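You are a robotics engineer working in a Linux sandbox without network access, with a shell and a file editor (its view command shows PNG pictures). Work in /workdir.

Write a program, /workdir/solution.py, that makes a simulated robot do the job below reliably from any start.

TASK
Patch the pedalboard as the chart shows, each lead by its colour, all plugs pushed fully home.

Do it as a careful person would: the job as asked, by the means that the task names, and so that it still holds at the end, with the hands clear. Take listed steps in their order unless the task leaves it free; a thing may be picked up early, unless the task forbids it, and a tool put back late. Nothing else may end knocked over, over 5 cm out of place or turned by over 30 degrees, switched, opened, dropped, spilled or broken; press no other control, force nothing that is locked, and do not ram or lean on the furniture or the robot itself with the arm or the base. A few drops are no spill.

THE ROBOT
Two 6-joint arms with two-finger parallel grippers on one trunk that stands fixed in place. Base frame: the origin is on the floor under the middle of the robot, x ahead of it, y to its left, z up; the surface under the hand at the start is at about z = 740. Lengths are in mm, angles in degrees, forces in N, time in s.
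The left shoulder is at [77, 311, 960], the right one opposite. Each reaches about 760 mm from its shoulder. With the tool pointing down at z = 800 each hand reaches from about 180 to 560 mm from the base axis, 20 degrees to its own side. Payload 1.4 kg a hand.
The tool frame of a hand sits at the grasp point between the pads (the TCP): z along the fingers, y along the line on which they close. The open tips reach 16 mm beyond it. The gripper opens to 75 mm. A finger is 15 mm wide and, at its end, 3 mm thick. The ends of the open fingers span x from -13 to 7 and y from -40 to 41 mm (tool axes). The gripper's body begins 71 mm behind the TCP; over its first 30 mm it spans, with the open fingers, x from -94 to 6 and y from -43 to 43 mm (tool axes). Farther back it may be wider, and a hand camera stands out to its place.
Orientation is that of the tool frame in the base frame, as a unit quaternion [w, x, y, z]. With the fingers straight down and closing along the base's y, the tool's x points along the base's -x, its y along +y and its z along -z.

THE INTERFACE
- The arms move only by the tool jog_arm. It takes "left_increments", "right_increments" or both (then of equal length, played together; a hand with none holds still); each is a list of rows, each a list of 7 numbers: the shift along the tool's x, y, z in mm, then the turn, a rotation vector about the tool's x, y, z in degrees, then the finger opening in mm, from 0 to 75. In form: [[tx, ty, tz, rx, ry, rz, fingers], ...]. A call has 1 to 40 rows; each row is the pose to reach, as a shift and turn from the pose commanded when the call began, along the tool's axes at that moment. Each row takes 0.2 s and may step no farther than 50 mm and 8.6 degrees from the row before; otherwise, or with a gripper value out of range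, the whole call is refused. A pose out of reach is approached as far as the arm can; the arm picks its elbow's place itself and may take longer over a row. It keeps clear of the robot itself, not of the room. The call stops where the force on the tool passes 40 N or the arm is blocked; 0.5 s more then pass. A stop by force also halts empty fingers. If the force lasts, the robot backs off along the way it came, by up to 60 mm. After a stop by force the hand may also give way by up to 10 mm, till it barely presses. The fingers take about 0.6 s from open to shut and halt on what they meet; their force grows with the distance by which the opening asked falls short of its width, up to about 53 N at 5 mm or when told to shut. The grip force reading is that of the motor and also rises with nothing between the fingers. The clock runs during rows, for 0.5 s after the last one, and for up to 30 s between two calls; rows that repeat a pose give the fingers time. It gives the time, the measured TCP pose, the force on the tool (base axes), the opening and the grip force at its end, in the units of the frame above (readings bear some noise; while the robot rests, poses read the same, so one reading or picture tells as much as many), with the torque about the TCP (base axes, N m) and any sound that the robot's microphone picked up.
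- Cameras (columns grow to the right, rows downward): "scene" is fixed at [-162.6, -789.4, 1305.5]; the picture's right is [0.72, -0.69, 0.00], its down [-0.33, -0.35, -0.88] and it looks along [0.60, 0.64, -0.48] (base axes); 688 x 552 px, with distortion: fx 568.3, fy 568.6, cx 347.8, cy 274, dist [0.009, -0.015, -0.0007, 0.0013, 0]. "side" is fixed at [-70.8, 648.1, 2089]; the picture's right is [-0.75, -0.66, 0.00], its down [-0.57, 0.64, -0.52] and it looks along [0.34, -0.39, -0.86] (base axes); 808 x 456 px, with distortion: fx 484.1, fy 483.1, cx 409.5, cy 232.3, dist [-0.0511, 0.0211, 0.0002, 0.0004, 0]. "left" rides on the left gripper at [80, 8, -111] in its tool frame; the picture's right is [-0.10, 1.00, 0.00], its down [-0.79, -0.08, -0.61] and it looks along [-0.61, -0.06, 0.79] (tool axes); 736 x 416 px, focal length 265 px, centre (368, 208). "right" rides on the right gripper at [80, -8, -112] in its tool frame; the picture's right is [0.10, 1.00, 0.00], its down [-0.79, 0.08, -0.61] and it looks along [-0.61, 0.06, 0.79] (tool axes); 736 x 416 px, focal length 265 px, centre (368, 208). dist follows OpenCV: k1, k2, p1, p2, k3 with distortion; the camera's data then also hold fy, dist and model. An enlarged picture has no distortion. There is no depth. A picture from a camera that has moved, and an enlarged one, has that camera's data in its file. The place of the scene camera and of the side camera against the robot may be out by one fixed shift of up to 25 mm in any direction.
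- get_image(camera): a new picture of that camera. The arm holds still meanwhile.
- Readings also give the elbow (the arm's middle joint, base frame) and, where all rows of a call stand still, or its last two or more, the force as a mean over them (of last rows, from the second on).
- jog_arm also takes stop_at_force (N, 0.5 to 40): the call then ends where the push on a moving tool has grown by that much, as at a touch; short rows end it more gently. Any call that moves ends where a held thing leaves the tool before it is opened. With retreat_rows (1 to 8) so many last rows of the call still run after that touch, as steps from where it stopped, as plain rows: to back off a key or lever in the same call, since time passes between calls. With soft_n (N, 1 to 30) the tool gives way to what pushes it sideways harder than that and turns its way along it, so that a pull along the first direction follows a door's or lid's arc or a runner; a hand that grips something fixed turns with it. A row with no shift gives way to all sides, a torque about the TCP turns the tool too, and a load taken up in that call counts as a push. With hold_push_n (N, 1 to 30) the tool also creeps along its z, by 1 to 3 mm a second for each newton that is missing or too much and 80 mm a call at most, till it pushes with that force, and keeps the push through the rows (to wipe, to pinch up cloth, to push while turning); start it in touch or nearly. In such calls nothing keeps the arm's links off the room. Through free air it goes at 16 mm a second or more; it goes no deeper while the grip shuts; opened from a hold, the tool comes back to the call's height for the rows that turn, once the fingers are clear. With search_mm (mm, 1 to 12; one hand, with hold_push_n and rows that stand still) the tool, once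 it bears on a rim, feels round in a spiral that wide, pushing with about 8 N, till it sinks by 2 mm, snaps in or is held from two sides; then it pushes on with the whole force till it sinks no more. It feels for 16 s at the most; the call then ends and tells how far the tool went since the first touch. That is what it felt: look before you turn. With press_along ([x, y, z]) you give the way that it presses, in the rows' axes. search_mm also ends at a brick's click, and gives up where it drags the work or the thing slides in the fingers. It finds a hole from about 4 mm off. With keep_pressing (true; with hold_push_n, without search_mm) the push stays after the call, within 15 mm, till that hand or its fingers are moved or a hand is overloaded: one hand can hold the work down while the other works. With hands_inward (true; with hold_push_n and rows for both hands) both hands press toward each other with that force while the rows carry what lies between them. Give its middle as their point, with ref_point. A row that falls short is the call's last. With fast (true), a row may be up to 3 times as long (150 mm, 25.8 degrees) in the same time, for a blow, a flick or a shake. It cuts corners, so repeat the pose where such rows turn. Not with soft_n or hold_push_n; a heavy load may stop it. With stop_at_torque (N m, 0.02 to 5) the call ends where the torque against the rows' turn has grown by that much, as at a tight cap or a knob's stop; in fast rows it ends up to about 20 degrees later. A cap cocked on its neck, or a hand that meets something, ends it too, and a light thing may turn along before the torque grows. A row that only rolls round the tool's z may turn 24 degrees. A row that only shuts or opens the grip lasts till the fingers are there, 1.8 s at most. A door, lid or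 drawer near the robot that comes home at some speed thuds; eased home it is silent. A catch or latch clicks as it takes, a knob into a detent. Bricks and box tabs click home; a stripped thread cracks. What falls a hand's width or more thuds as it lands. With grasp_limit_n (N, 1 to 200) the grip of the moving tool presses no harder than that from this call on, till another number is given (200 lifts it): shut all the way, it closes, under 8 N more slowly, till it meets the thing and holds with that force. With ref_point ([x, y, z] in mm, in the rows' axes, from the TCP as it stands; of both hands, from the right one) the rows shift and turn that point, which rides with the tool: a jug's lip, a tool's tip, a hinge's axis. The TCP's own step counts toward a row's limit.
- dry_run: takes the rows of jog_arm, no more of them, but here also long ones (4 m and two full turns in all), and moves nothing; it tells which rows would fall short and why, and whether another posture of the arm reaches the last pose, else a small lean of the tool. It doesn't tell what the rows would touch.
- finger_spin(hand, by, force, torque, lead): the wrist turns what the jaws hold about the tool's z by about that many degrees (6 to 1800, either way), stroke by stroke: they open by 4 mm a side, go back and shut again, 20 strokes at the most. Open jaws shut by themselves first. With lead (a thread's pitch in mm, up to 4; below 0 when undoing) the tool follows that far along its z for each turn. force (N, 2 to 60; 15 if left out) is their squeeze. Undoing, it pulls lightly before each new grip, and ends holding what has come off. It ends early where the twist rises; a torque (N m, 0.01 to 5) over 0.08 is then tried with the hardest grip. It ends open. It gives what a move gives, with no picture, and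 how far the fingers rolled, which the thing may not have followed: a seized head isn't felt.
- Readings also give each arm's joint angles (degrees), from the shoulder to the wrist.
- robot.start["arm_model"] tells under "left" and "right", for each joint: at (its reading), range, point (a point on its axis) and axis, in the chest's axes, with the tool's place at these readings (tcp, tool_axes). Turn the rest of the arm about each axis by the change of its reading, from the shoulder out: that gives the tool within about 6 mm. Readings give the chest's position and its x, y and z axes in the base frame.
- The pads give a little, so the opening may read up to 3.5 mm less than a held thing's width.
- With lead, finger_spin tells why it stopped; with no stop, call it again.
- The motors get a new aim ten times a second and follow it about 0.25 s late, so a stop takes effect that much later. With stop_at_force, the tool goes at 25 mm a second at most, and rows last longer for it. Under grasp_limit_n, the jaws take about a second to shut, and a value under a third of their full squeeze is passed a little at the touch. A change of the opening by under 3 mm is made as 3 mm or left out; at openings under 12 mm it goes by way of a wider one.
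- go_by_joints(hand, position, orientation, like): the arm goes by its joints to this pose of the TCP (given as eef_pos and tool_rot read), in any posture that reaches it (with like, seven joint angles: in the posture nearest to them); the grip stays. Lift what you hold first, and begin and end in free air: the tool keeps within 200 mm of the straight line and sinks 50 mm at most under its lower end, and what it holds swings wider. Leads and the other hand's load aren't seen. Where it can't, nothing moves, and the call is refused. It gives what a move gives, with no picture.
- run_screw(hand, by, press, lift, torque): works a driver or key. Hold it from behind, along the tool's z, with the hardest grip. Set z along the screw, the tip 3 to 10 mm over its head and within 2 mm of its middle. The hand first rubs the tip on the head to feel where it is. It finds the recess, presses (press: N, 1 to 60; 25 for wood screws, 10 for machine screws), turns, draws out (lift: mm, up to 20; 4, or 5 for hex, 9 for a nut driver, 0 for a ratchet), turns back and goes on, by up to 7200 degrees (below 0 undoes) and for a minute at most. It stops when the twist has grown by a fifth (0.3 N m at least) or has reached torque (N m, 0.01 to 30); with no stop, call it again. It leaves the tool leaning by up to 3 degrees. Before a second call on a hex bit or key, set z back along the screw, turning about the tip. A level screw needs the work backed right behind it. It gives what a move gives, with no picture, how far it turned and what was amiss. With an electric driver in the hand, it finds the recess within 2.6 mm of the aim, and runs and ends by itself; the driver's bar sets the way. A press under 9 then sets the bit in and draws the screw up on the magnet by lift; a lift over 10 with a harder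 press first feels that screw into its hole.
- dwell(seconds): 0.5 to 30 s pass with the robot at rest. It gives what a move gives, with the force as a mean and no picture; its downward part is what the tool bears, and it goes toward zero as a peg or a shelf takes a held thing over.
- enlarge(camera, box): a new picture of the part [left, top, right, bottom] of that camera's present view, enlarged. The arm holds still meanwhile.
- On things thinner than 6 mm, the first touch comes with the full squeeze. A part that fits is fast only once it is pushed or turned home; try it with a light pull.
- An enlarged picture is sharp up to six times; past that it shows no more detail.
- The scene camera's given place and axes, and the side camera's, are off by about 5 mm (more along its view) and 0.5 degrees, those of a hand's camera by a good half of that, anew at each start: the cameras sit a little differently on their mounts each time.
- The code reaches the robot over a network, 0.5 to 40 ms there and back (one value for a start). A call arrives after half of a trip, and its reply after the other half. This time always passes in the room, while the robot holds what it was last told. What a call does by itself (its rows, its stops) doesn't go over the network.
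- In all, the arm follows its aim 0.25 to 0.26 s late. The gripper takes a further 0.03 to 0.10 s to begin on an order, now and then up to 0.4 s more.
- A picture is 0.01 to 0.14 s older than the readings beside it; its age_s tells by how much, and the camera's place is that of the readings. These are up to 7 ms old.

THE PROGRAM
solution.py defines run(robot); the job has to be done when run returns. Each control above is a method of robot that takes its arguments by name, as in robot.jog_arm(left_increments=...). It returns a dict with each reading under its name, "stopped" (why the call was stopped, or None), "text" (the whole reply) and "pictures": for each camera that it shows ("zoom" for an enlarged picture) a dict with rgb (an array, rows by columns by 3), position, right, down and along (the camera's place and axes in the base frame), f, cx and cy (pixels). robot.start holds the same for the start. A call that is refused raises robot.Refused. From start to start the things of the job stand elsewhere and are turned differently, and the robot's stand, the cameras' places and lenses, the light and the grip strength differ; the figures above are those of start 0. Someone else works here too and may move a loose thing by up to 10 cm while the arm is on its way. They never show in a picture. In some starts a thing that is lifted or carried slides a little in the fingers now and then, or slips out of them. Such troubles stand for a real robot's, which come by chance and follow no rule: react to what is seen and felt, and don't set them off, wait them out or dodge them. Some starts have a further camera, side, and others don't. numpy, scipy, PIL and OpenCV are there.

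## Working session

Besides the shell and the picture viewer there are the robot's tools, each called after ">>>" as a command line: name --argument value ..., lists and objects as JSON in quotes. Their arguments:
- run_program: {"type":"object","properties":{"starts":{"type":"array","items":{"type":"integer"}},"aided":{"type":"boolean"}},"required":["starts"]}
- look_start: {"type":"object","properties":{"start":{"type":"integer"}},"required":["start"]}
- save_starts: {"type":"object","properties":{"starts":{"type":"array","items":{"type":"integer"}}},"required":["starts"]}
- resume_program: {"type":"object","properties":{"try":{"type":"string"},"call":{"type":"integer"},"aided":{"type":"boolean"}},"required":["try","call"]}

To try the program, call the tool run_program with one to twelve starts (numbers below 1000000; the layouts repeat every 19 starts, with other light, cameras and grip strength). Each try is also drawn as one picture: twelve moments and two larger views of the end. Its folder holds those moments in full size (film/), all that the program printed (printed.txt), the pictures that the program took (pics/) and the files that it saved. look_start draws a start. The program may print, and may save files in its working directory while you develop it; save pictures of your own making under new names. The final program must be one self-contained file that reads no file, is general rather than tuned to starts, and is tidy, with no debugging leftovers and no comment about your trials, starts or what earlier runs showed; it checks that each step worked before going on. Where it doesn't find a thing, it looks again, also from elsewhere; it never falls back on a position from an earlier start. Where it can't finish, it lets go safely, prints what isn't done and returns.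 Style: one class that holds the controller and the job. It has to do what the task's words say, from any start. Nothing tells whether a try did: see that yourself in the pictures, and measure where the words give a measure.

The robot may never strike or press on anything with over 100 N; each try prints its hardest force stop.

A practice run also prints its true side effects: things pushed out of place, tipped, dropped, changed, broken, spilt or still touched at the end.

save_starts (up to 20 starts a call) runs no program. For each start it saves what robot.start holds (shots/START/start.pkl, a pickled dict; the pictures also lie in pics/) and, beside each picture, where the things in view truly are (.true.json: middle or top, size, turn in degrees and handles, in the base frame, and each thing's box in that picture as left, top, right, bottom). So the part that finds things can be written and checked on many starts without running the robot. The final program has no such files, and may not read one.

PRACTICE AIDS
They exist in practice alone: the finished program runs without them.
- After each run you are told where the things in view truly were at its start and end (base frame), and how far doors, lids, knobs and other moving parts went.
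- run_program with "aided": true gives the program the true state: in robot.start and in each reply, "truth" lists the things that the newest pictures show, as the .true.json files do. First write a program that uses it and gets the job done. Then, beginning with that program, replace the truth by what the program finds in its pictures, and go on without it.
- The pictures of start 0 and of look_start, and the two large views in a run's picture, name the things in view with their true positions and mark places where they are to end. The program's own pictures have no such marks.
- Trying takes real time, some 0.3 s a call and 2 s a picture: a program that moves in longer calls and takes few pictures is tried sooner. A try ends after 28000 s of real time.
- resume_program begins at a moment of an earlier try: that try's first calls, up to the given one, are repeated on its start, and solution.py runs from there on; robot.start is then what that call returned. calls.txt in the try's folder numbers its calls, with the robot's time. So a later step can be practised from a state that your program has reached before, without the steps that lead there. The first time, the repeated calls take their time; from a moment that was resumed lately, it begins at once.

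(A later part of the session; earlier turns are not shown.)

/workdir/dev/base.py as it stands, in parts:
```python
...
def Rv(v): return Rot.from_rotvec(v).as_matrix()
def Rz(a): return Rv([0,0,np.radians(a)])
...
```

View /workdir/tmp/a.png

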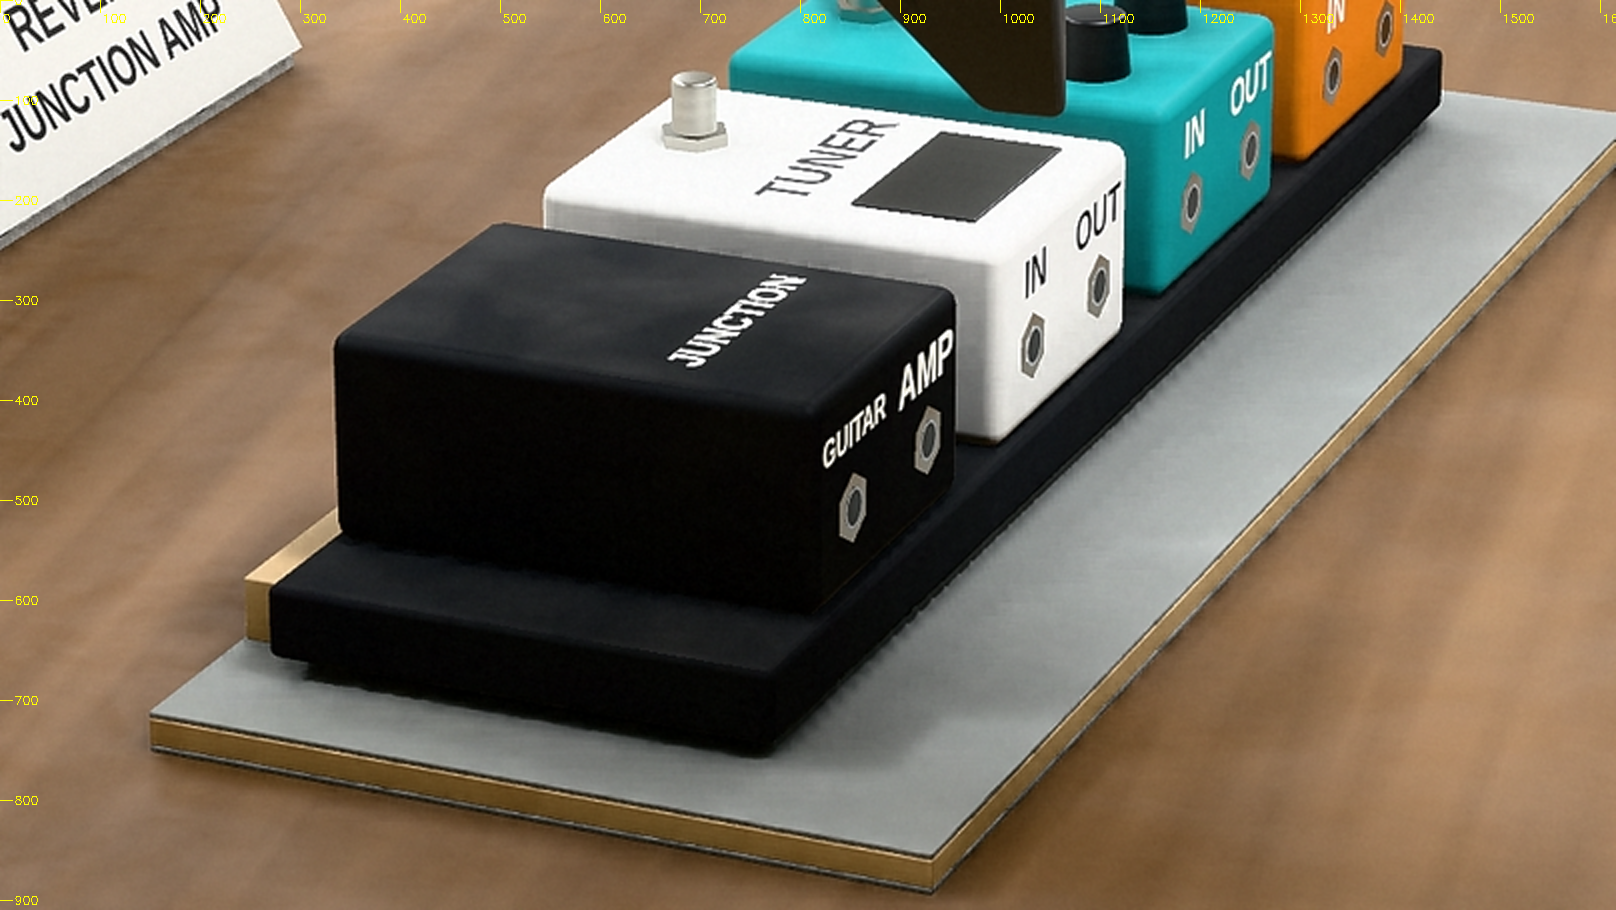

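```bash
cd /workdir; cat > tmp/a.py <<'E'
import sys; sys.path.insert(0,'dev')
from base import *
from scipy.optimize import least_squares
np.set_printoptions(precision=1,suppress=True,linewidth=200)
L=pickle.load(open(f'runs/005_start11/log.pkl','rb'))
P=L['pics']
B=Rz(-9); c=np.array([430,-3,0.])
def cam(p,k,known):
    C=B.T@(p['position']-c); A=B.T@np.array([p['right'],p['down'],p['along']]).T
    def ray(uv): return A@np.array([((uv[0]+.5)/k-p['cx'])/p['f'],((uv[1]+.5)/k-p['cy'])/p['f'],1])
    def res(d): return np.r_[np.concatenate([np.cross(np.array(X)-C-d,ray(uv)) for X,uv in known]),d*0.01]
    r=least_squares(res,np.zeros(3)); print('shift',r.x,r.fun)
    return lambda uv,ax,val:(C+r.x)+ray(uv)*(val-(C+r.x)[ax])/ray(uv)[ax]
f=cam(P[3]['pic'],2,[([-100,240,749],(932,856)),([70,240,749],(150,714)),([-100,240,740],(932,891))])
g=cam(P[1]['pic'],640/688,[([-100,240,749],(570,310))])
print('plate top',f((777,668),0,-56),f((770,756),0,-56),f((268,590),0,56))
for z in (808,810,812):
  print(z,'junction top',f((818,412),2,z),f((334,338),2,z),f((955,288),2,z),f((497,221),2,z))
  print('  disp',[f(u,2,z) for u in[(851,205),(977,221),(1060,148),(940,131)]],'switch',f((694,140),2,z))
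  print('  g disp',[g(u,2,z) for u in[(845-640,75),(914-640,129),(877-640,166),(808-640,111)]])
for X in(-46,-48,-50): print(X,'jacks',[f(u,0,X)[1:] for u in[(854,507),(929,440),(1034,345),(1100,286),(1192,202),(1251,151),(1332,75),(1385,27)]])
E
python3 tmp/a.py
```

```text
shift [ -6.4   7.1 -15.7] [ 0.3  0.1 -0.   0.6  0.3  0.2 -1.  -0.3 -0.1 -0.1  0.1 -0.2]
shift [-1.2 24.3 -5.8] [-0.   0.   0.  -0.   0.2 -0.1]
plate top [-56.  212.8 769.5] [-56.  216.3 751.8] [ 56.  214.5 767.9]
808 junction top [-47.7 172.7 808. ] [ 60.5 173.7 808. ] [-46.5  94.7 808. ] [ 60.5  95.1 808. ]
  disp [array([ -6.2,  54.9, 808. ]), array([-35.3,  53.6, 808. ]), array([-34.6,   0.7, 808. ]), array([ -5.5,   0.4, 808. ])] switch [ 43.1  28.3 808. ]
  g disp [array([-46.8,  18.6, 808. ]), array([-47.6,  70.1, 808. ]), array([-17.5,  71.9, 808. ]), array([-16.7,  20.6, 808. ])]
810 junction top [-49.7 177.4 810. ] [ 58.1 178.4 810. ] [-48.4  99.8 810. ] [ 58.1 100.2 810. ]
  disp [array([ -8.3,  60.1, 810. ]), array([-37.4,  58.8, 810. ]), array([-36.6,   6.2, 810. ]), array([ -7.6,   5.9, 810. ])] switch [ 40.8  33.7 810. ]
  g disp [array([-45.9,  19.7, 810. ]), array([-46.7,  71. , 810. ]), array([-16.7,  72.8, 810. ]), array([-15.9,  21.6, 810. ])]
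812 junction top [-51.7 182.1 812. ] [ 55.6 183.1 812. ] [-50.4 104.9 812. ] [ 55.7 105.3 812. ]
  disp [array([-10.5,  65.3, 812. ]), array([-39.4,  64.1, 812. ]), array([-38.7,  11.6, 812. ]), array([ -9.8,  11.3, 812. ])] switch [ 38.4  39.  812. ]
  g disp [array([-45.1,  20.7, 812. ]), array([-45.9,  71.9, 812. ]), array([-15.9,  73.7, 812. ]), array([-15.1,  22.6, 812. ])]
-46 jacks [array([149. , 778.2]), array([107.5, 778. ]), array([ 45.3, 777.9]), array([  3.7, 777.6]), array([-58. , 777.7]), array([-100.1,  777. ]), array([-161.1,  777.6]), array([-203.4,  777.6])]
-48 jacks [array([153.9, 780.4]), array([112.5, 780.1]), array([ 50.7, 780. ]), array([  9.2, 779.8]), array([-52.2, 779.9]), array([-94.1, 779.2]), array([-154.9,  779.8]), array([-197. ,  779.7])]
-50 jacks [array([158.8, 782.5]), array([117.6, 782.3]), array([ 56. , 782.2]), array([ 14.7, 781.9]), array([-46.4, 782. ]), array([-88.1, 781.3]), array([-148.6,  782. ]), array([-190.6,  781.9])]
```

```bash
cd /workdir; cat > dev/bfit.py <<'E'
from base import *
from scipy.optimize import least_squares
def mkcam(p,B=np.eye(3),c=np.zeros(3)):
    A=Rot.from_matrix(np.array([p['right'],p['down'],p['along']]).T).as_matrix()
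    return dict(C=B.T@(p['position']-c),A=B.T@A,f=p['f'],cx=p['cx']-.5,cy=p['cy']-.5,im=p['rgb'].astype(np.float32))
def pr(c,X):
    Y=(X-c['C'])@c['A']; return np.stack([c['cx']+c['f']*Y[...,0]/Y[...,2],c['cy']+c['f']*Y[...,1]/Y[...,2]],-1)
def pert(c,x,piv=None):
    Q=Rv(x[:3]); piv=c['C'] if piv is None else piv
    return dict(c,A=Q@c['A'],C=piv+Q@(c['C']-piv)+x[3:6])
def samp(im,uv):
    s=uv.shape[:-1]; uv=uv.reshape(s[0],-1,2).astype(np.float32)
    return cv2.remap(im,uv,None,cv2.INTER_LINEAR,borderMode=cv2.BORDER_REPLICATE).reshape(s+im.shape[2:])
PAR=dict(pitch=92,hw=39,xf=-50,xb=56,zt=810,zb=768,r=3,j=19,zj=782,xj=-50.5,rh=3.4,dx0=-42,dx1=-12,dy=26,dz=810.5,pz0=752,pz1=768,pr=2)
def boxes(m):
    b=[([m['xf'],m['pitch']*(1.5-i)-m['hw'],m['zb']],[m['xb'],m['pitch']*(1.5-i)+m['hw'],m['zt']],m['r']) for i in range(4)]
    b.append(([-56,-215,m['pz0']],[56,215,m['pz1']],m['pr'])); b.append(([-100,-240,740],[70,240,749],0))
    return [(np.array(a,float),np.array(c,float),r) for a,c,r in b]
def cast(C,D,bx):
    T=[]
    for lo,hi,r in bx:
        a=(lo+.3*r-C)/D; b=(hi-.3*r-C)/D; t0=np.minimum(a,b).max(1); t1=np.maximum(a,b).min(1)
        T.append(np.where((t0<t1)&(t0>0),t0,np.inf))
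    T.append(np.full(len(D),1e6)); T=np.array(T); return T.argmin(0),T.min(0)
def model(m,C):
    P=[];T=[];O=[];K=[];ok=[]
    def add(p,t,o,k,v=True):
        n=len(p); P.append(p);T.append(np.broadcast_to(t,(n,3)));O.append(np.broadcast_to(o,(n,3)));K.append(np.full(n,k));ok.append(np.broadcast_to(v,(n,)))
    E=np.eye(3)
    for k,(lo,hi,r) in enumerate(boxes(m)):
        for a in range(3):
            b,c=(a+1)%3,(a+2)%3
            for sb in(-1,1):
                for sc in(-1,1):
                    n=[[12,10,5],[12,40,0],[16,44,0]][max(0,k-3)][a]
                    if n==0: continue
                    p=np.zeros((n,3)); p[:,a]=np.linspace(lo[a]+r+3,hi[a]-r-3,n); p[:,b]=hi[b]-r if sb>0 else lo[b]+r; p[:,c]=hi[c]-r if sc>0 else lo[c]+r
                    o=np.cross(E[a],p[0]-C); o/=np.linalg.norm(o)
                    if k==5:
                        if p[0,2]<745: continue
                        side=E[b]*sb if b!=2 else E[c]*sc
                        add(p,E[a],side,k); continue
                    if o[b]*sb+o[c]*sc<0: o=-o
                    add(p+r*o,E[a],o,k,o[b]*sb>0.02 and o[c]*sc>0.02)
    an=np.arange(12)*np.pi/6; o=np.c_[0*an,np.cos(an),np.sin(an)]
    for i in range(4):
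        for s in(1,-1): add([m['xj'],m['pitch']*(1.5-i)+s*m['j'],m['zj']]+o*m['rh'],np.cross(o,E[0]),o,7,C[0]<m['xj']-30)
    y=m['pitch']/2
    for s in(-1,1):
        add(np.linspace([m['dx0']+3,y+s*m['dy'],m['dz']],[m['dx1']-3,y+s*m['dy'],m['dz']],6),E[0],E[1]*s,8)
        x=m['dx1'] if s>0 else m['dx0']; add(np.linspace([x,y-m['dy']+3,m['dz']],[x,y+m['dy']-3,m['dz']],8),E[1],E[0]*s,8)
    return [np.concatenate(a) for a in(P,T,O,K,ok)]
COL=np.array([[25,25,28],[225,225,225],[20,150,155],[230,120,20],[20,20,22],[160,162,160],[150,105,65],[15,15,15],[30,30,30],[130,125,115]],float)
def measure(c,m,R,mask=None):
    P,T,O,K,ok=model(m,c['C']); uv=pr(c,P); t=pr(c,P+T*.5)-uv; t/=np.linalg.norm(t,axis=1)[:,None]+1e-9
    n=np.c_[-t[:,1],t[:,0]]; n*=np.sign(((pr(c,P+O*.5)-uv)*n).sum(1))[:,None]
    H,W=c['im'].shape[:2]; ok=ok&(uv[:,0]>3)&(uv[:,0]<W-4)&(uv[:,1]>3)&(uv[:,1]<H-4)&((P-c['C'])@c['A'][:,2]>30)
    bx=boxes(m); _,d=cast(c['C'],P-c['C'],bx); ok&=d*np.linalg.norm(P-c['C'],axis=1)>np.linalg.norm(P-c['C'],axis=1)-np.where(K<5,6,1)
    def lab(s): return cast(c['C'],np.c_[(uv+n*s-[c['cx'],c['cy']])/c['f'],np.ones(len(uv))]@c['A'].T,bx)[0]
    px=c['f']/np.linalg.norm(P-c['C'],axis=1)
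    lo=lab(np.maximum(2.5,1.5*px)[:,None]); li=lab(-np.maximum(2.5,1.5*px)[:,None]); ok&=(K>6)|(li==K); ok&=(K>4)|(lo!=K)
    lo=np.where(K==7,9,np.where(K==8,1,np.where(K==5,6,lo)))
    w=COL[K]-COL[lo]; ok&=np.linalg.norm(w,axis=1)>75; w=w/(np.linalg.norm(w,axis=1)[:,None]+1e-9)
    w[K==5]=[-.55,0,.83]
    if mask is not None: ok&=samp(mask,uv[None])[0]==0
    i=np.flatnonzero(ok); s=np.arange(-R-1,R+1.01,.5)
    if len(i)==0: return i,uv[i],n[i],K[i]
    g=sum(samp(c['im'],uv[i,None]+n[i,None]*s[None,:,None]+t[i,None]*a) for a in(-1,0,1))/3
    g=(g*w[i,None]).sum(2); dg=g[:,:-2]-g[:,2:]; dg=cv2.blur(dg.astype(np.float32),(3,1))
    k=(dg[:,1:-1]*(1-.5*(s[2:-2]/R)**2)).argmax(1)+1; a,b,e=(dg[np.arange(len(i)),k+j] for j in(-1,0,1))
    off=s[k+1]+.5*np.clip(.5*(a-e)/np.minimum(a-2*b+e,-1e-6),-1,1); good=(b>5)&(b>=a)&(b>=e)
    return i[good],(uv[i]+n[i]*off[:,None])[good],n[i][good],K[i][good]
def fit(c,m,ranges,mask=None):
    for R in ranges:
        i,q,n,K=measure(c,m,R,mask); P=model(m,c['C'])[0][i]
        if len(i)<20: return c,0,9
        piv=P.mean(0)
        r=least_squares(lambda x:np.r_[((pr(pert(c,x,piv),P)-q)*n).sum(1),x[:3]*20,x[3:]*.03],np.zeros(6),loss='cauchy',f_scale=max(.4,R/6),x_scale=[.003]*3+[1]*3)
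        c=pert(c,r.x,piv)
    return c,int((np.abs(r.fun)<.8).sum()),np.median(np.abs(r.fun))
def classes(im):
    hsv=cv2.cvtColor(cv2.GaussianBlur(im,(0,0),1).astype(np.uint8),cv2.COLOR_RGB2HSV).astype(int); h,s,v=hsv[...,0],hsv[...,1],hsv[...,2]
    return (h>5)&(h<19)&(s>185)&(v>90),(h>80)&(h<97)&(s>120)&(v>60),(s<50)&(v>150),v<60
def coarse(c,m,mask=None,span=60):
    o,t,w,k=classes(c['im']); H,W=o.shape
    v,u=np.mgrid[0:H:2,0:W:2]; D=np.c_[(u.ravel()-c['cx'])/c['f'],(v.ravel()-c['cy'])/c['f'],np.ones(u.size)]@c['A'].T
    l=cast(c['C'],D,boxes(m))[0].reshape(u.shape); sc=0; s=span//2
    for img,tm in((o,l==3),(t,l==2),(w,l==1)):
        a=img[::2,::2].astype(np.float32)-.3
        if mask is not None: a[mask[::2,::2]>0]=0
        sc=sc+cv2.matchTemplate(np.pad(a,s),tm.astype(np.float32),cv2.TM_CCORR)
    dv,du=(np.array(np.unravel_index(sc.argmax(),sc.shape))-s)*2
    sel=(l>0)&(l<4)
    if not sel.any(): return c
    a=np.array([(u[sel].mean()-c['cx'])/c['f'],(v[sel].mean()-c['cy'])/c['f'],1]); b=a+[du/c['f'],dv/c['f'],0]
    a=c['A']@a/np.linalg.norm(a); b=c['A']@b/np.linalg.norm(b)
    return pert(c,np.r_[np.cross(b,a),0,0,0])
def draw(c,m,R=2,k=2,mask=None):
    im=cv2.resize(c['im'].astype(np.uint8)[:,:,::-1],None,fx=k,fy=k,interpolation=cv2.INTER_CUBIC)
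    i,q,n,K=measure(c,m,R,mask); uv=pr(c,model(m,c['C'])[0][i])
    for a,b in zip(uv,q): cv2.circle(im,tuple(np.round((a+.5)*k-.5).astype(int)),1,(0,255,0) if np.linalg.norm(a-b)<.7 else(0,0,255),-1)
    return im
E
cat > tmp/ba.py <<'E'
import sys; sys.path.insert(0,'dev')
from bfit import *
np.set_printoptions(precision=2,suppress=True,linewidth=200)
V=[]
mask=np.zeros((416,736),np.uint8); cv2.fillPoly(mask,[np.array([(360,160),(378,160),(455,275),(460,310),(535,310),(540,416),(235,416),(240,310),(280,310),(285,275)])],1)
for s in(4,14,11):
    L=pickle.load(open(f'runs/005_start{s}/log.pkl','rb'))
    b=[t for t in L['start']['truth'] if t['name']=='pedalboard'][0]; B=Rz(b['yaw']+90); c0=np.array(b['centre'])*[1,1,0]
    for e in L['pics']:
        c=mkcam(e['pic'],B,c0); mk=mask if e['tag']=='board' else None
        V.append(dict(s=s,e=e,c0=c,c=coarse(c,PAR,mk,60 if mk is not None else 120),mk=mk,B=B,o=c0))
m=dict(PAR); keys=list(m)
for it,rg in enumerate([[10,8,5,3],[8,5,3],[3,2],[2]]):
    for v in V: v['c'],v['n'],v['e_']=fit(v['c'],m,rg,v['mk'])
    G=[v for v in V if v['n']>(60 if it==0 else 120) and v['e_']<(2 if it==0 else .6)]
    print(len(G),len(V),np.median([v['e_'] for v in V]))
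    for rep in range(3):
        H=np.eye(len(keys))*1.; g=np.zeros(len(keys))
        for v in G:
            c=v['c']; i,q,n,K=measure(c,m,rg[-1]+(2 if v['mk'] is None else 0),v['mk'])
            f=lambda c,m:((pr(c,model(m,c['C'])[0][i])-q)*n).sum(1)
            r=f(c,m); w=1/np.sqrt(1+(r/(1 if it<2 else .5))**2)
            Jc=np.array([(f(pert(c,e),m)-r)/e.sum() for e in np.diag([1e-5]*3+[.01]*3)]).T*w[:,None]
            Jm=np.array([(f(c,dict(m,**{k:m[k]+.01}))-r)/.01 for k in keys]).T*w[:,None]
            Jm=Jm-Jc@np.linalg.lstsq(Jc,Jm,rcond=None)[0]; H+=Jm.T@Jm; g+=Jm.T@(r*w)
        dx=-np.linalg.solve(H,g); m={k:m[k]+d for k,d in zip(keys,dx)}
        for v in G: v['c'],v['n'],v['e_']=fit(v['c'],m,rg[-1:],v['mk'])
    print({k:round(float(x),2) for k,x in m.items()})
pickle.dump((V,m),open('tmp/ba.pkl','wb'))
print([(v['n'],round(v['e_'],2)) for v in V][:60])
E
time python3 tmp/ba.py
```

```text
139 144 0.3794820235653728
{'pitch': 92.76, 'hw': 38.55, 'xf': -50.8, 'xb': 54.49, 'zt': 811.07, 'zb': 767.87, 'r': 1.81, 'j': 19.12, 'zj': 783.35, 'xj': -51.91, 'rh': 3.31, 'dx0': -41.84, 'dx1': -13.17, 'dy': 25.54, 'dz': 811.7, 'pz0': 751.22, 'pz1': 769.61, 'pr': 3.45}
115 144 0.33080404550828935
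{'pitch': 93.98, 'hw': 38.32, 'xf': -52.82, 'xb': 53.41, 'zt': 812.42, 'zb': 768.77, 'r': 1.83, 'j': 19.22, 'zj': 784.68, 'xj': -53.3, 'rh': 3.08, 'dx0': -42.15, 'dx1': -13.8, 'dy': 25.42, 'dz': 812.81, 'pz0': 750.71, 'pz1': 771.07, 'pr': 4.79}
123 144 0.23061968724551327
{'pitch': 94.65, 'hw': 38.4, 'xf': -53.81, 'xb': 53.05, 'zt': 813.18, 'zb': 769.21, 'r': 2.36, 'j': 19.39, 'zj': 785.37, 'xj': -54.06, 'rh': 2.97, 'dx0': -42.47, 'dx1': -14.24, 'dy': 25.33, 'dz': 813.53, 'pz0': 750.86, 'pz1': 771.28, 'pr': 4.81}
123 144 0.17543327527594732
{'pitch': 95.4, 'hw': 38.49, 'xf': -54.19, 'xb': 52.87, 'zt': 813.63, 'zb': 769.39, 'r': 2.76, 'j': 19.52, 'zj': 785.84, 'xj': -54.47, 'rh': 2.95, 'dx0': -42.74, 'dx1': -14.53, 'dy': 25.28, 'dz': 813.95, 'pz0': 751.44, 'pz1': 770.58, 'pr': 4.0}
[(113, np.float64(0.21)), (126, np.float64(0.25)), (55, np.float64(0.19)), (53, np.float64(0.19)), (239, np.float64(0.13)), (251, np.float64(0.12)), (120, np.float64(0.19)), (47, np.float64(0.58)), (34, np.float64(0.38)), (130, np.float64(0.26)), (73, np.float64(0.54)), (209, np.float64(0.11)), (206, np.float64(0.13)), (116, np.float64(0.2)), (200, np.float64(0.24)), (204, np.float64(0.3)), (192, np.float64(0.26)), (211, np.float64(0.29)), (197, np.float64(0.28)), (212, np.float64(0.31)), (210, np.float64(0.29)), (210, np.float64(0.26)), (206, np.float64(0.34)), (201, np.float64(0.31)), (206, np.float64(0.29)), (198, np.float64(0.3)), (247, np.float64(0.13)), (209, np.float64(0.13)), (199, np.float64(0.18)), (165, np.float64(0.15)), (163, np.float64(0.14)), (76, np.float64(0.08)), (91, np.float64(0.14)), (89, np.float64(0.2)), (203, np.float64(0.11)), (54, np.float64(0.14)), (252, np.float64(0.13)), (250, np.float64(0.15)), (254, np.float64(0.12)), (257, np.float64(0.14)), (246, np.float64(0.12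)), (251, np.float64(0.14)), (245, np.float64(0.12)), (250, np.float64(0.11)), (242, np.float64(0.14)), (199, np.float64(0.16)), (247, np.float64(0.15)), (253, np.float64(0.13)), (117, np.float64(0.41)), (102, np.float64(0.16)), (161, np.float64(0.14)), (100, np.float64(0.2)), (176, np.float64(0.27)), (97, np.float64(0.09)), (192, np.float64(0.15)), (117, np.float64(0.15)), (204, np.float64(0.12)), (231, np.float64(0.23)), (143, np.float64(0.18)), (139, np.float64(0.11))]
real	3m7.673s
user	3m11.153s
sys	0m2.590s
```

```bash
cd /workdir; cat > tmp/ba2.py <<'E'
import sys; sys.path.insert(0,'dev')
from bfit import *
np.set_printoptions(precision=2,suppress=True,linewidth=200)
V,m=pickle.load(open('tmp/ba.pkl','rb')); keys=list(m)
for v in V:
    if v['n']<120 or v['e_']>.35:
        v['c'],v['n'],v['e_']=fit(coarse(v['c0'],m,v['mk'],60 if v['mk'] is not None else 120),m,[14,10,8,5,3,2],v['mk'])
G=[v for v in V if v['n']>90 and v['e_']<.4 and (v['mk'] is None or V.index(v)%48<14 or 26<=V.index(v)%48<36)] if False else [v for k,v in enumerate(V) if v['n']>90 and v['e_']<.4 and (k%48<15 or 26<=k%48<37)]
for rep in range(8):
    H=np.eye(len(keys))*.3; g=np.zeros(len(keys))
    for v in G:
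        c=v['c']; i,q,n,K=measure(c,m,3,v['mk'])
        f=lambda c,m:((pr(c,model(m,c['C'])[0][i])-q)*n).sum(1)
        r=f(c,m); w=1/np.sqrt(1+(r/.7)**2)
        Jc=np.array([(f(pert(c,e),m)-r)/e.sum() for e in np.diag([1e-5]*3+[.01]*3)]).T*w[:,None]
        Jm=np.array([(f(c,dict(m,**{k:m[k]+.01}))-r)/.01 for k in keys]).T*w[:,None]
        Jm=Jm-Jc@np.linalg.lstsq(Jc,Jm,rcond=None)[0]; H+=Jm.T@Jm; g+=Jm.T@(r*w)
    dx=-np.linalg.solve(H,g); m={k:m[k]+d*1.3 for k,d in zip(keys,dx)}
    for v in G: v['c'],v['n'],v['e_']=fit(v['c'],m,[3],v['mk'])
    print(len(G),np.mean([v['e_'] for v in G]).round(3),{k:round(float(x),2) for k,x in m.items()})
for v in V: v['c'],v['n'],v['e_']=fit(v['c'],m,[5,3,2],v['mk'])
pickle.dump((V,m),open('tmp/ba2.pkl','wb'))
cv2.imwrite('tmp/a.jpg',np.vstack([draw(V[k]['c'],m,2,2,V[k]['mk'])[:700,:1376] for k in(96+3,48+14)]))
E
time python3 tmp/ba2.py | tail -3
```

```text
69 0.173 {'pitch': 99.86, 'hw': 39.03, 'xf': -54.28, 'xb': 53.76, 'zt': 815.47, 'zb': 769.42, 'r': 4.18, 'j': 19.97, 'zj': 787.25, 'xj': -54.48, 'rh': 3.27, 'dx0': -42.9, 'dx1': -14.39, 'dy': 25.78, 'dz': 815.7, 'pz0': 748.79, 'pz1': 772.77, 'pr': 8.73}
69 0.17 {'pitch': 99.89, 'hw': 39.05, 'xf': -54.24, 'xb': 53.83, 'zt': 815.41, 'zb': 769.36, 'r': 4.2, 'j': 19.98, 'zj': 787.22, 'xj': -54.45, 'rh': 3.28, 'dx0': -42.84, 'dx1': -14.3, 'dy': 25.79, 'dz': 815.64, 'pz0': 749.87, 'pz1': 771.88, 'pr': 7.28}
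69 0.167 {'pitch': 99.93, 'hw': 39.07, 'xf': -54.22, 'xb': 53.9, 'zt': 815.39, 'zb': 769.3, 'r': 4.27, 'j': 19.99, 'zj': 787.2, 'xj': -54.41, 'rh': 3.29, 'dx0': -42.79, 'dx1': -14.24, 'dy': 25.8, 'dz': 815.63, 'pz0': 751.01, 'pz1': 770.94, 'pr': 5.73}
real	1m6.153s
user	1m6.311s
sys	0m1.614s
```

View /workdir/tmp/a.jpg

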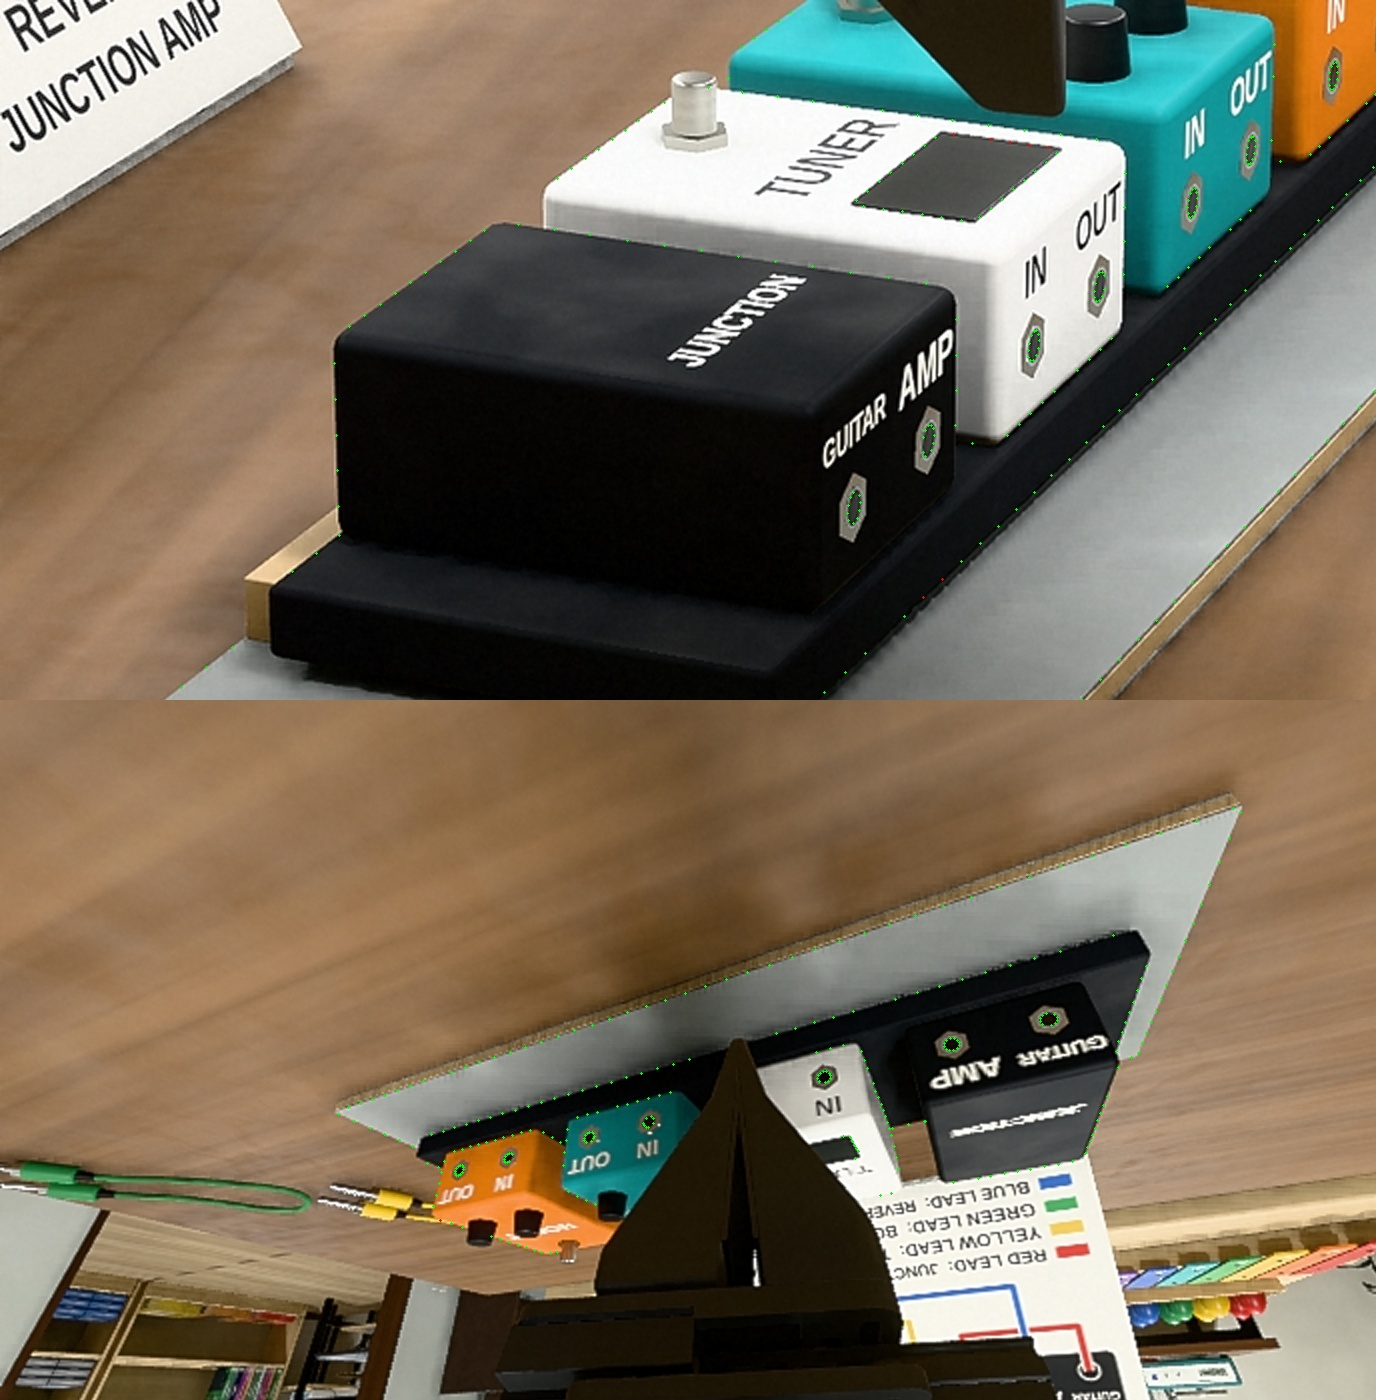

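```bash
cd /workdir; sed -i "s/^PAR=.*/PAR=dict(pitch=100,hw=39,xf=-54,xb=54,zt=815.1,zb=769,r=4,j=20,zj=787,xj=-54.3,rh=3.3,dx0=-42.7,dx1=-14.1,dy=25.8,dz=815.4,pz0=752.5,pz1=769.3,pr=3.5)/" dev/bfit.py
cat > tmp/err.py <<'E'
import sys; sys.path.insert(0,'dev')
from bfit import *
np.set_printoptions(precision=2,suppress=True,linewidth=200)
V,m=pickle.load(open('tmp/ba2.pkl','rb'))
D={}
for v in V:
    if v['mk'] is None: continue
    c,n,e=fit(v['c'],PAR,[4,2],v['mk'])
    if n<120 or e>.35: continue
    h=v['e']['cam']; st=v['e']['state']; p=np.array(st[h+'_eef_pos']); R=qR(st[h+'_tool_rot'])
    C=v['B']@c['C']+v['o']; A=v['B']@c['A']; c0=mkcam(v['e']['pic'])
    Cm=R.T@(c0['C']-p); Am=R.T@c0['A']
    Rt=A@Am.T; pt=C-Rt@Cm
    D.setdefault((v['s'],h),[]).append(dict(q=np.array(st[h+'_joint angles'])[IDX],p=p,R=R,pt=pt,Rt=Rt,Cm=Cm,Am=Am,n=n,C=C,A=A,F=np.r_[st[h+'_contact_force'],st[h+'_torque']]))
pickle.dump(D,open('tmp/err.pkl','wb'))
for k in[(4,'left'),(11,'right')]:
    print(k,D[k][0]['Cm'],D[k][0]['Am'].T.round(4).tolist())
    for d in D[k]: print(d['q'],d['pt']-d['p'],np.degrees(rv(d['Rt']@d['R'].T)),d['n'])
E
python3 tmp/err.py
```

```text
(4, 'left') [  81.31    7.52 -112.12] [[-0.0959, 0.9954, -0.0025], [-0.7876, -0.0775, -0.6113], [-0.6087, -0.0566, 0.7914]]
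[ 40.8  51.1  34.   86.1 101.   30.1] [  3.68 -15.01   5.77] [-1.78 -5.28 -2.82] 371
[29.5 40.7 55.5 73.7 87.3 30.6] [ 0.74 -8.42 -0.  ] [ 0.56 -4.74 -2.66] 360
[-7.5 28.9 85.7 58.8 82.6  3.5] [ 2.25 -0.7  -0.46] [ 2.44 -4.14 -2.65] 213
[ 30.2  59.   27.5  85.5 100.8  46.2] [ 12.96 -15.24  17.21] [-2.03 -7.26 -3.  ] 221
[36.6 35.3 77.8 33.2 90.6 19.4] [-0.93 -9.16  5.98] [ 0.43 -4.68 -1.97] 250
[36.7 63.7 20.8 80.4 93.3 23.8] [ 12.59 -20.71  26.03] [-3.01 -8.13 -2.5 ] 299
[33.1 33.9 75.8 50.8 95.6 39.8] [-6.4  -6.45 -6.6 ] [ 1.2  -3.1  -2.92] 337
[ 13.4  23.3 107.1  26.1  87.2  -4.9] [ 2.16 -5.76  4.35] [ 1.55 -4.27 -2.02] 322
[ 34.7  58.5  30.3  72.   78.4 -11. ] [  8.27 -17.3   22.9 ] [-2.62 -8.37 -1.93] 210
[ 21.5  -2.5 142.6  13.8  89.8  19.6] [ 5.46 -3.57  5.36] [ 1.07 -4.36 -1.99] 235
[ 16.1  -1.3 142.4  13.6  90.   19.8] [ 4.47 -4.8   5.49] [ 1.41 -4.52 -2.36] 225
[ 19.    1.1 142.5  13.2  90.3  19.6] [ 5.22 -4.54  6.86] [ 0.89 -4.67 -2.25] 205
[ 18.7  -4.9 142.6  13.5  89.7  19.6] [ 3.47 -5.21  5.65] [ 1.43 -4.44 -2.18] 267
[ 18.7  -1.2 143.9  13.4  90.   19.4] [ 6.83 -6.4   7.32] [ 0.9  -4.87 -2.46] 211
[ 19.   -2.8 141.5  13.2  89.7  20. ] [ 3.43 -3.51  5.25] [ 1.44 -4.33 -1.99] 250
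[ 18.6  -2.7 141.7  17.1  90.6  18.9] [ 7.2  -8.52  6.28] [ 0.37 -5.27 -2.33] 238
[ 19.   -2.7 141.8   9.3  89.3  20.9] [ 3.49 -3.45  6.8 ] [ 1.59 -4.44 -1.8 ] 259
[ 18.8  -2.7 142.2  12.2  93.8  20.1] [ 3.41 -7.58  6.63] [ 0.54 -4.11 -2.51] 245
[ 18.7  -2.3 142.1  14.4  85.3  20.1] [ 5.04 -4.39  5.26] [ 1.4  -4.83 -2.03] 240
[ 18.7  -2.3 142.1  14.   89.2  23.7] [ 3.87 -4.98  5.5 ] [ 1.38 -4.46 -2.75] 240
[ 18.7  -2.3 142.1  13.7  89.3  14.8] [ 3.82 -6.11  5.67] [ 0.91 -4.43 -1.93] 231
(11, 'right') [  80.03   -7.93 -112.1 ] [[0.0967, 0.9953, 0.0023], [-0.7879, 0.078, -0.6109], [-0.6082, 0.0572, 0.7917]]
[ 53.2  50.2  51.3  75.3 105.1  47.7] [ 7.62 -9.27 -4.22] [-2.54  1.15  0.64] 320
[ 47.2  47.4  53.4  72.7 105.2  40.9] [ 5.94 -9.49 -4.85] [-2.6   1.42  0.52] 294
[ 50.1  47.5  53.4  73.  100.3  47.7] [ 7.14 -9.85 -4.53] [-2.67  1.13  0.69] 329
[53.6 44.7 53.6 66.6 91.7 28.4] [ 7.19 -9.99 -7.82] [-3.01  1.01  0.48] 259
[ 40.2  14.  112.9  30.4 113.1  47.1] [ 3.27 -7.21 -6.28] [-2.47  2.04  1.04] 277
[ 40.5   5.6 112.5  28.9 100.5  10.1] [ 4.77 -7.44 -7.67] [-2.45  1.6   0.43] 256
[ 50.4  31.7  85.4  50.2 107.9  51.9] [  7.22 -10.04  -4.77] [-2.64  1.34  0.8 ] 309
[  9.    4.3 119.9  22.4  73.8 -30.7] [ 1.67 -0.15 -6.65] [-0.93  2.34  0.27] 196
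[ 52.4  31.7  77.5  54.1 105.3  56.9] [ 6.22 -9.69 -6.27] [-2.77  1.13  0.84] 331
[  8.8   2.  126.9  24.7  85.2 -21.8] [ 1.61  0.27 -5.7 ] [-0.77  2.4   0.59] 303
[ 40.7  15.9 109.1  38.5 101.9  36.6] [ 5.43 -8.84 -4.59] [-2.18  1.59  0.6 ] 349
[ 36.9  15.8 109.1  38.5 101.9  36.5] [ 3.48 -6.11 -4.18] [-1.98  1.75  1.03] 351
[ 38.6  18.5 109.1  38.6 101.9  36.7] [ 5.23 -8.14 -3.36] [-1.99  1.66  0.67] 347
[ 38.6  15.6 108.8  38.8 101.9  36.6] [ 4.6  -8.43 -5.48] [-2.18  1.76  0.66] 352
[ 38.6  15.7 110.5  38.8 101.9  36.6] [ 5.35 -8.   -3.58] [-2.    1.6   0.66] 349
[ 38.5  15.8 106.2  38.8 101.9  36.6] [ 4.67 -8.19 -4.93] [-2.14  1.65  0.65] 337
[ 38.6  15.9 107.6  43.3 101.8  36.7] [ 5.88 -7.91 -3.59] [-1.88  1.45  0.64] 352
[ 38.6  16.  107.6  35.  102.   36.8] [ 4.34 -8.38 -4.97] [-2.23  1.75  0.66] 334
[ 38.6  16.1 107.6  38.8 106.4  36.8] [ 4.72 -7.32 -4.32] [-1.84  1.8   0.69] 341
[ 38.6  16.1 107.7  38.8  97.6  36.8] [ 5.36 -8.6  -4.42] [-2.32  1.42  0.61] 347
[ 38.6  16.1 107.7  38.9 101.7  40.9] [ 4.98 -8.18 -4.44] [-2.17  1.67  0.99] 345
[ 38.6  16.1 107.7  38.9 101.8  32.1] [ 4.81 -7.7  -4.07] [-2.02  1.62  0.47] 361
```

```bash
cd /workdir; cat > tmp/err2.py <<'E'
import sys; sys.path.insert(0,'dev')
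from bfit import *
np.set_printoptions(precision=2,suppress=True,linewidth=200)
D=pickle.load(open('tmp/err.pkl','rb'))
for (s,h),L in D.items():
    LL=pickle.load(open(f'runs/005_start{s}/log.pkl','rb')); K=Kin(LL['start'],h)
    b=np.array([t for t in LL['start']['truth'] if t['name']=='pedalboard'][0]['centre'])
    for d in L:
        d['q']=K.ik(d['p'],d['R'],d['q']) if K.ik(d['p'],d['R'],d['q']) is not None else d['q']
        p,R,J=K.fk(d['q'],True); com=p+R@[-46,0,-130]
        Jc=J[:3]+np.cross(J[3:].T,com-p).T*np.pi/180
        d['g']=Jc[2]*180/np.pi/300
        d['tau']=J[:3].T@d['F'][:3]*180/np.pi/1000+J[3:].T@d['F'][3:]
    Cm=np.mean([d['Cm'] for d in L],0); Am=L[0]['Am']
    def res(x,mode):
        out=[]
        for d in L:
            dq=x[:6]+(x[15:21]*d['g'] if mode>0 else 0)
            p,R=K.fk(d['q']+dq); Q=Rz(x[12]); A=R@Rv(np.radians(x[6:9]))@Am; C=p+R@(Cm+x[9:12])
            At=Q@d['A']; Ct=b+Q@(d['C']-b)+[x[13],x[14],0]
            k=np.array([0,0,200.])
            out.append(np.r_[(Ct+At@k)-(C+A@k),3*np.degrees(rv(At@A.T))])
        return np.r_[np.ravel(out),x[:6]/3,x[6:9]/.3,x[9:12]/3,x[12]/.3,x[13:15]/.3,x[15:21]/3]
    for mode in(0,1):
        r=least_squares(res,np.zeros(21),args=(mode,),loss='soft_l1'); e=r.fun[:len(L)*6].reshape(-1,6)/[1,1,1,3,3,3]
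        print(s,h,mode,'rms',e.std(0),'off',r.x[:6],'cam',r.x[6:12],'g',r.x[15:21] if mode else '')
E
python3 tmp/err2.py
```

```text
4 left 0 rms [3.73 2.48 7.38 0.92 1.18 0.22] off [ 1.69 -1.7   2.43 -4.94  1.68 -2.25] cam [-0.08  0.13 -0.   -2.76  0.79 -2.73] g 
4 left 1 rms [2.95 2.01 5.33 0.73 0.94 0.22] off [ 1.72  1.66 -8.14 -4.82  1.6  -2.6 ] cam [ 0.01 -0.03 -0.02 -5.38  1.85 -6.48] g [  0.     2.47 -12.58   7.9   -1.39   0.05]
4 right 0 rms [1.44 3.16 1.07 0.37 0.45 0.26] off [ 0.76  0.17  0.1  -0.7   2.71  1.3 ] cam [-0.02 -0.68  0.03  2.73 -1.   -2.13] g 
4 right 1 rms [1.11 3.06 1.   0.35 0.39 0.26] off [ 0.73 -1.63 -1.54 -0.81  2.44  1.21] cam [ 0.3  -0.41  0.02  2.2  -0.77  1.48] g [ 0.   -0.76 -2.09 -2.48 -1.94  0.02]
14 left 0 rms [1.58 1.83 2.91 0.42 0.38 0.31] off [-0.64  1.76 -1.53  2.41 -0.21  0.22] cam [ 0.19  0.    0.   -2.07 -0.27 -2.45] g 
14 left 1 rms [1.44 1.77 2.78 0.42 0.37 0.31] off [-0.58  0.64 -1.12  2.07 -0.36  0.2 ] cam [ 0.02  0.08 -0.01 -1.96  0.17  0.61] g [-0.   -0.49  0.48 -4.92 -0.88  0.09]
14 right 0 rms [1.45 1.16 0.9  0.26 0.27 0.29] off [-0.24 -0.05  0.71 -0.55  0.11 -0.14] cam [-0.58 -0.25 -0.01 -4.4   0.79  2.68] g 
14 right 1 rms [1.18 1.14 0.91 0.22 0.26 0.29] off [-0.27 -1.23 -0.98 -0.62 -0.25 -0.27] cam [-0.12 -0.14 -0.02 -4.82  1.03  5.15] g [ 0.   -0.49 -2.09 -1.41 -0.07  0.04]
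11 left 0 rms [0.59 0.94 1.07 0.13 0.12 0.17] off [-1.3   0.96 -0.33  2.19 -2.13 -4.96] cam [ 0.07 -0.18  0.04 -4.45 -0.68 -2.37] g 
11 left 1 rms [0.57 0.94 0.97 0.14 0.13 0.17] off [-1.24  1.21 -0.56  2.23 -2.18 -4.93] cam [ 0.03 -0.24  0.03 -4.46 -0.24 -1.81] g [-0.    0.19 -0.09 -1.05 -0.2  -0.01]
11 right 0 rms [0.68 1.49 1.15 0.21 0.1  0.16] off [-0.51  1.14 -0.79  2.43  0.39 -1.02] cam [-0.3  -0.3  -0.01 -6.5   0.4   2.78] g 
11 right 1 rms [0.59 1.44 0.66 0.22 0.09 0.16] off [-0.5   1.68 -3.98  2.51  0.19 -1.19] cam [-0.16 -0.41  0.   -6.47 -0.51  2.75] g [-0.    0.32 -3.36  1.03 -0.56  0.04]
```

```bash
cd /workdir; mkdir -p src; cat > src/a_geom.py <<'E'
"""Patches a pedalboard as its chart shows, with two soft arms that are guided by their hand cameras."""
from types import SimpleNamespace as Record

import cv2
import numpy as np
from scipy.optimize import least_squares
from scipy.spatial.transform import Rotation

HANDS = ("left", "right")
SIDE = {"left": 1, "right": -1}
JOINTS = [0, 1, 3, 4, 5, 6]  # the entries of a joint reading that move
UP = np.array([0.0, 0.0, 1.0])
TABLE = 740.0


# ---------------------------------------------------------------- geometry

def unit(v):
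    return v / (np.linalg.norm(v, axis=-1, keepdims=True) + 1e-12)


def turn(vector):
    """Rotation matrix of a rotation vector in degrees."""
    return cv2.Rodrigues(np.radians(np.asarray(vector, float)))[0]


def turn_of(matrix):
    return np.degrees(Rotation.from_matrix(matrix).as_rotvec())


def wrap(angle):
    return (angle + 180.0) % 360.0 - 180.0


def heading(v):
    return np.degrees(np.arctan2(v[1], v[0]))


def toward(yaw):
    return np.array([np.cos(np.radians(yaw)), np.sin(np.radians(yaw)), 0.0])


def tool_axes(yaw, lean, bank=0.0):
    """A tool that points down, leans its fingers toward yaw, and has its camera behind them."""
    return turn([0, 0, yaw]) @ turn([bank, 0, 0]) @ turn([0, -lean, 0]) @ np.diag([-1.0, 1.0, -1.0])


def forward(arm, q, jacobian=False):
    """Place and axes of the tool at joint angles q; on request also their change per degree."""
    axes, shift, lines, points = np.eye(3), np.zeros(3), [], []
    for axis, point, angle in zip(arm.axes, arm.points, q - arm.zero):
        lines.append(axes @ axis)
        points.append(axes @ point + shift)
        step = turn(axis * angle)
        shift = shift + axes @ (point - step @ point)
        axes = axes @ step
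    place, axes = axes @ arm.tcp + shift, axes @ arm.tool
    if not jacobian:
        return place, axes
    lines = np.array(lines)
    return place, axes, np.vstack([np.radians(np.cross(lines, place - np.array(points))).T, lines.T])


def inverse(arm, place, axes, margin=0.0):
    """Joint angles, elbow up, that put the tool there and keep a margin to the limits; or None."""
    wrist = place - axes @ arm.wrist - arm.points[0]
    swing = heading(wrist) * arm.axes[0, 2]
    weight = np.array([1, 1, 1, 3, 3, 3.0])
    q = np.array([swing, 25, 90, 50, 90, 0.0])
    q[5] = np.clip(np.sign(arm.axes[5, 2]) * wrap(heading(axes[:, 1]) - 90 - heading(wrist)), -110, 110)
    for _ in range(25):
        now, now_axes, jac = forward(arm, q, True)
        miss = np.r_[place - now, turn_of(axes @ now_axes.T)]
        if np.abs(miss).max() < 0.01:
            room = np.minimum(q - arm.limits[:, 0], arm.limits[:, 1] - q)
            return q if room.min() >= margin and q[2] >= 25 + margin else None
        jac = jac * weight[:, None]
        step = np.linalg.solve(jac.T @ jac + 0.01 * np.eye(6), jac.T @ (miss * weight))
        q = np.clip(q + step * min(1.0, 25 / np.abs(step).max()), arm.limits[:, 0], arm.limits[:, 1])
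    return None


# ---------------------------------------------------------------- cameras

def project(view, points):
    local = (points - view.place) @ view.axes
    return view.f * local[..., :2] / np.maximum(local[..., 2:], 1.0) + view.centre


def rays(view, pixels):
    flat = (np.asarray(pixels, float) - view.centre) / view.f
    return np.concatenate([flat, np.ones(flat.shape[:-1] + (1,))], -1) @ view.axes.T


def on_level(view, pixels, z):
    """Where the rays through these pixels meet the level plane z."""
    ray = rays(view, pixels)
    return view.place + ray * (z - view.place[2]) / np.minimum(ray[..., 2:], -1e-3)


def placed(view, place, axes):
    return Record(**{**vars(view), "place": place, "axes": axes})


def nudged(view, step, pivot):
    spin = turn(step[:3])
    return placed(view, pivot + spin @ (view.place - pivot) + step[3:6], spin @ view.axes)


def sample(image, pixels):
    grid = pixels.reshape(len(pixels), -1, 2).astype(np.float32)
    found = cv2.remap(image, grid, None, cv2.INTER_LINEAR, borderMode=cv2.BORDER_REPLICATE)
    return found.reshape(pixels.shape[:-1] + image.shape[2:])


def inside(view, pixels, border=3):
    height, width = view.rgb.shape[:2]
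    return ((pixels > border) & (pixels < [width - 1 - border, height - 1 - border])).all(-1)

E
cat > tmp/iktest.py <<'E'
import pickle,time
exec(open('src/a_geom.py').read())
np.set_printoptions(precision=1,suppress=True,linewidth=200)
start=pickle.load(open('shots/0/start.pkl','rb'))
def mk(hand):
    m=start['arm_model'][hand]; chest=np.array(start['chest position']); 
    a=Record(zero=np.array(m['at'])[JOINTS],limits=np.array(m['range'])[JOINTS],points=np.array(m['point'])[JOINTS]+chest,axes=unit(np.array(m['axis'])[JOINTS]),tcp=np.array(m['tcp'])+chest,tool=Rotation.from_matrix(np.array(m['tool_axes']).T).as_matrix())
    a.wrist=a.tool.T@(a.tcp-a.points[4]); return a
A={h:mk(h) for h in HANDS}
if __name__=='__main__':
  for h in HANDS: print(A[h].wrist, inverse(A[h],A[h].tcp,A[h].tool),A[h].zero)
  t=time.time()
  for lean in(0,15,30):
    print('lean',lean)
    for x in(280,350,450,550):
        row=[]
        for y in(-200,-100,0,100,200,300,400,500,600,660):
            ok=[yaw for yaw in range(-200,201,10) if inverse(A['left'],np.array([x,y,755.]),tool_axes(yaw,lean),5) is not None and abs(yaw-heading([x-60,y-300]))<175]
            row.append(f'{min(ok)}..{max(ok)}' if ok else '-')
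        print(x,' '.join(f'{r:>10}' for r in row))
  print(time.time()-t)
E
python3 tmp/iktest.py
```

```text
[ 77.6 -20.7 166.4] [-32.2   5.6  97.1  78.   90.6 -31.6] [-32.2   5.6  97.1  78.   90.6 -31.6]
[ 76.8  21.9 166.3] [-34.2   5.5  96.8  78.2  90.3 -33.7] [-34.2   5.5  96.8  78.2  90.3 -33.7]
lean 0
280     50..50   -170..50   -170..60   -160..70   -140..90  -120..120   -90..140   -70..160   -60..170   -50..170
350          -   -170..60   -160..70   -150..80  -130..100  -120..120  -100..130   -80..150   -70..160   -60..160
450          -          -   -150..80   -140..90  -130..100  -110..110  -100..130   -90..140   -80..150   -70..160
550          -          -          -   -130..90  -120..100  -110..110  -100..120   -90..130          -          -
lean 15
280   -90..-40   -170..50   -160..50   -150..60   -130..80  -110..110   -80..130   -60..150   -50..160   -50..170
350          -   -160..50   -150..60   -140..70   -130..90  -110..110   -90..130   -70..140   -60..150   -60..160
450          -          -   -140..70   -130..80   -120..90  -110..110   -90..120   -80..130   -70..140   -40..120
550          -          -          -   -110..60  -120..100  -110..110  -100..120   -60..110          -          -
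lean 30
280    -140..0   -160..40   -150..40   -140..50   -120..70    -90..90   -70..120   -50..140   -40..150   -40..160
350  -110..-10   -150..50   -150..50   -130..60   -120..80  -100..100   -80..120   -60..130   -50..150   -50..150
450          -   -110..20   -140..60   -130..70   -110..80  -100..100   -80..110   -70..130   -60..140   -40..120
550          -          -    -80..20   -100..60   -110..90  -100..100   -90..110   -60..100    -20..80     20..50
14.066011190414429
```

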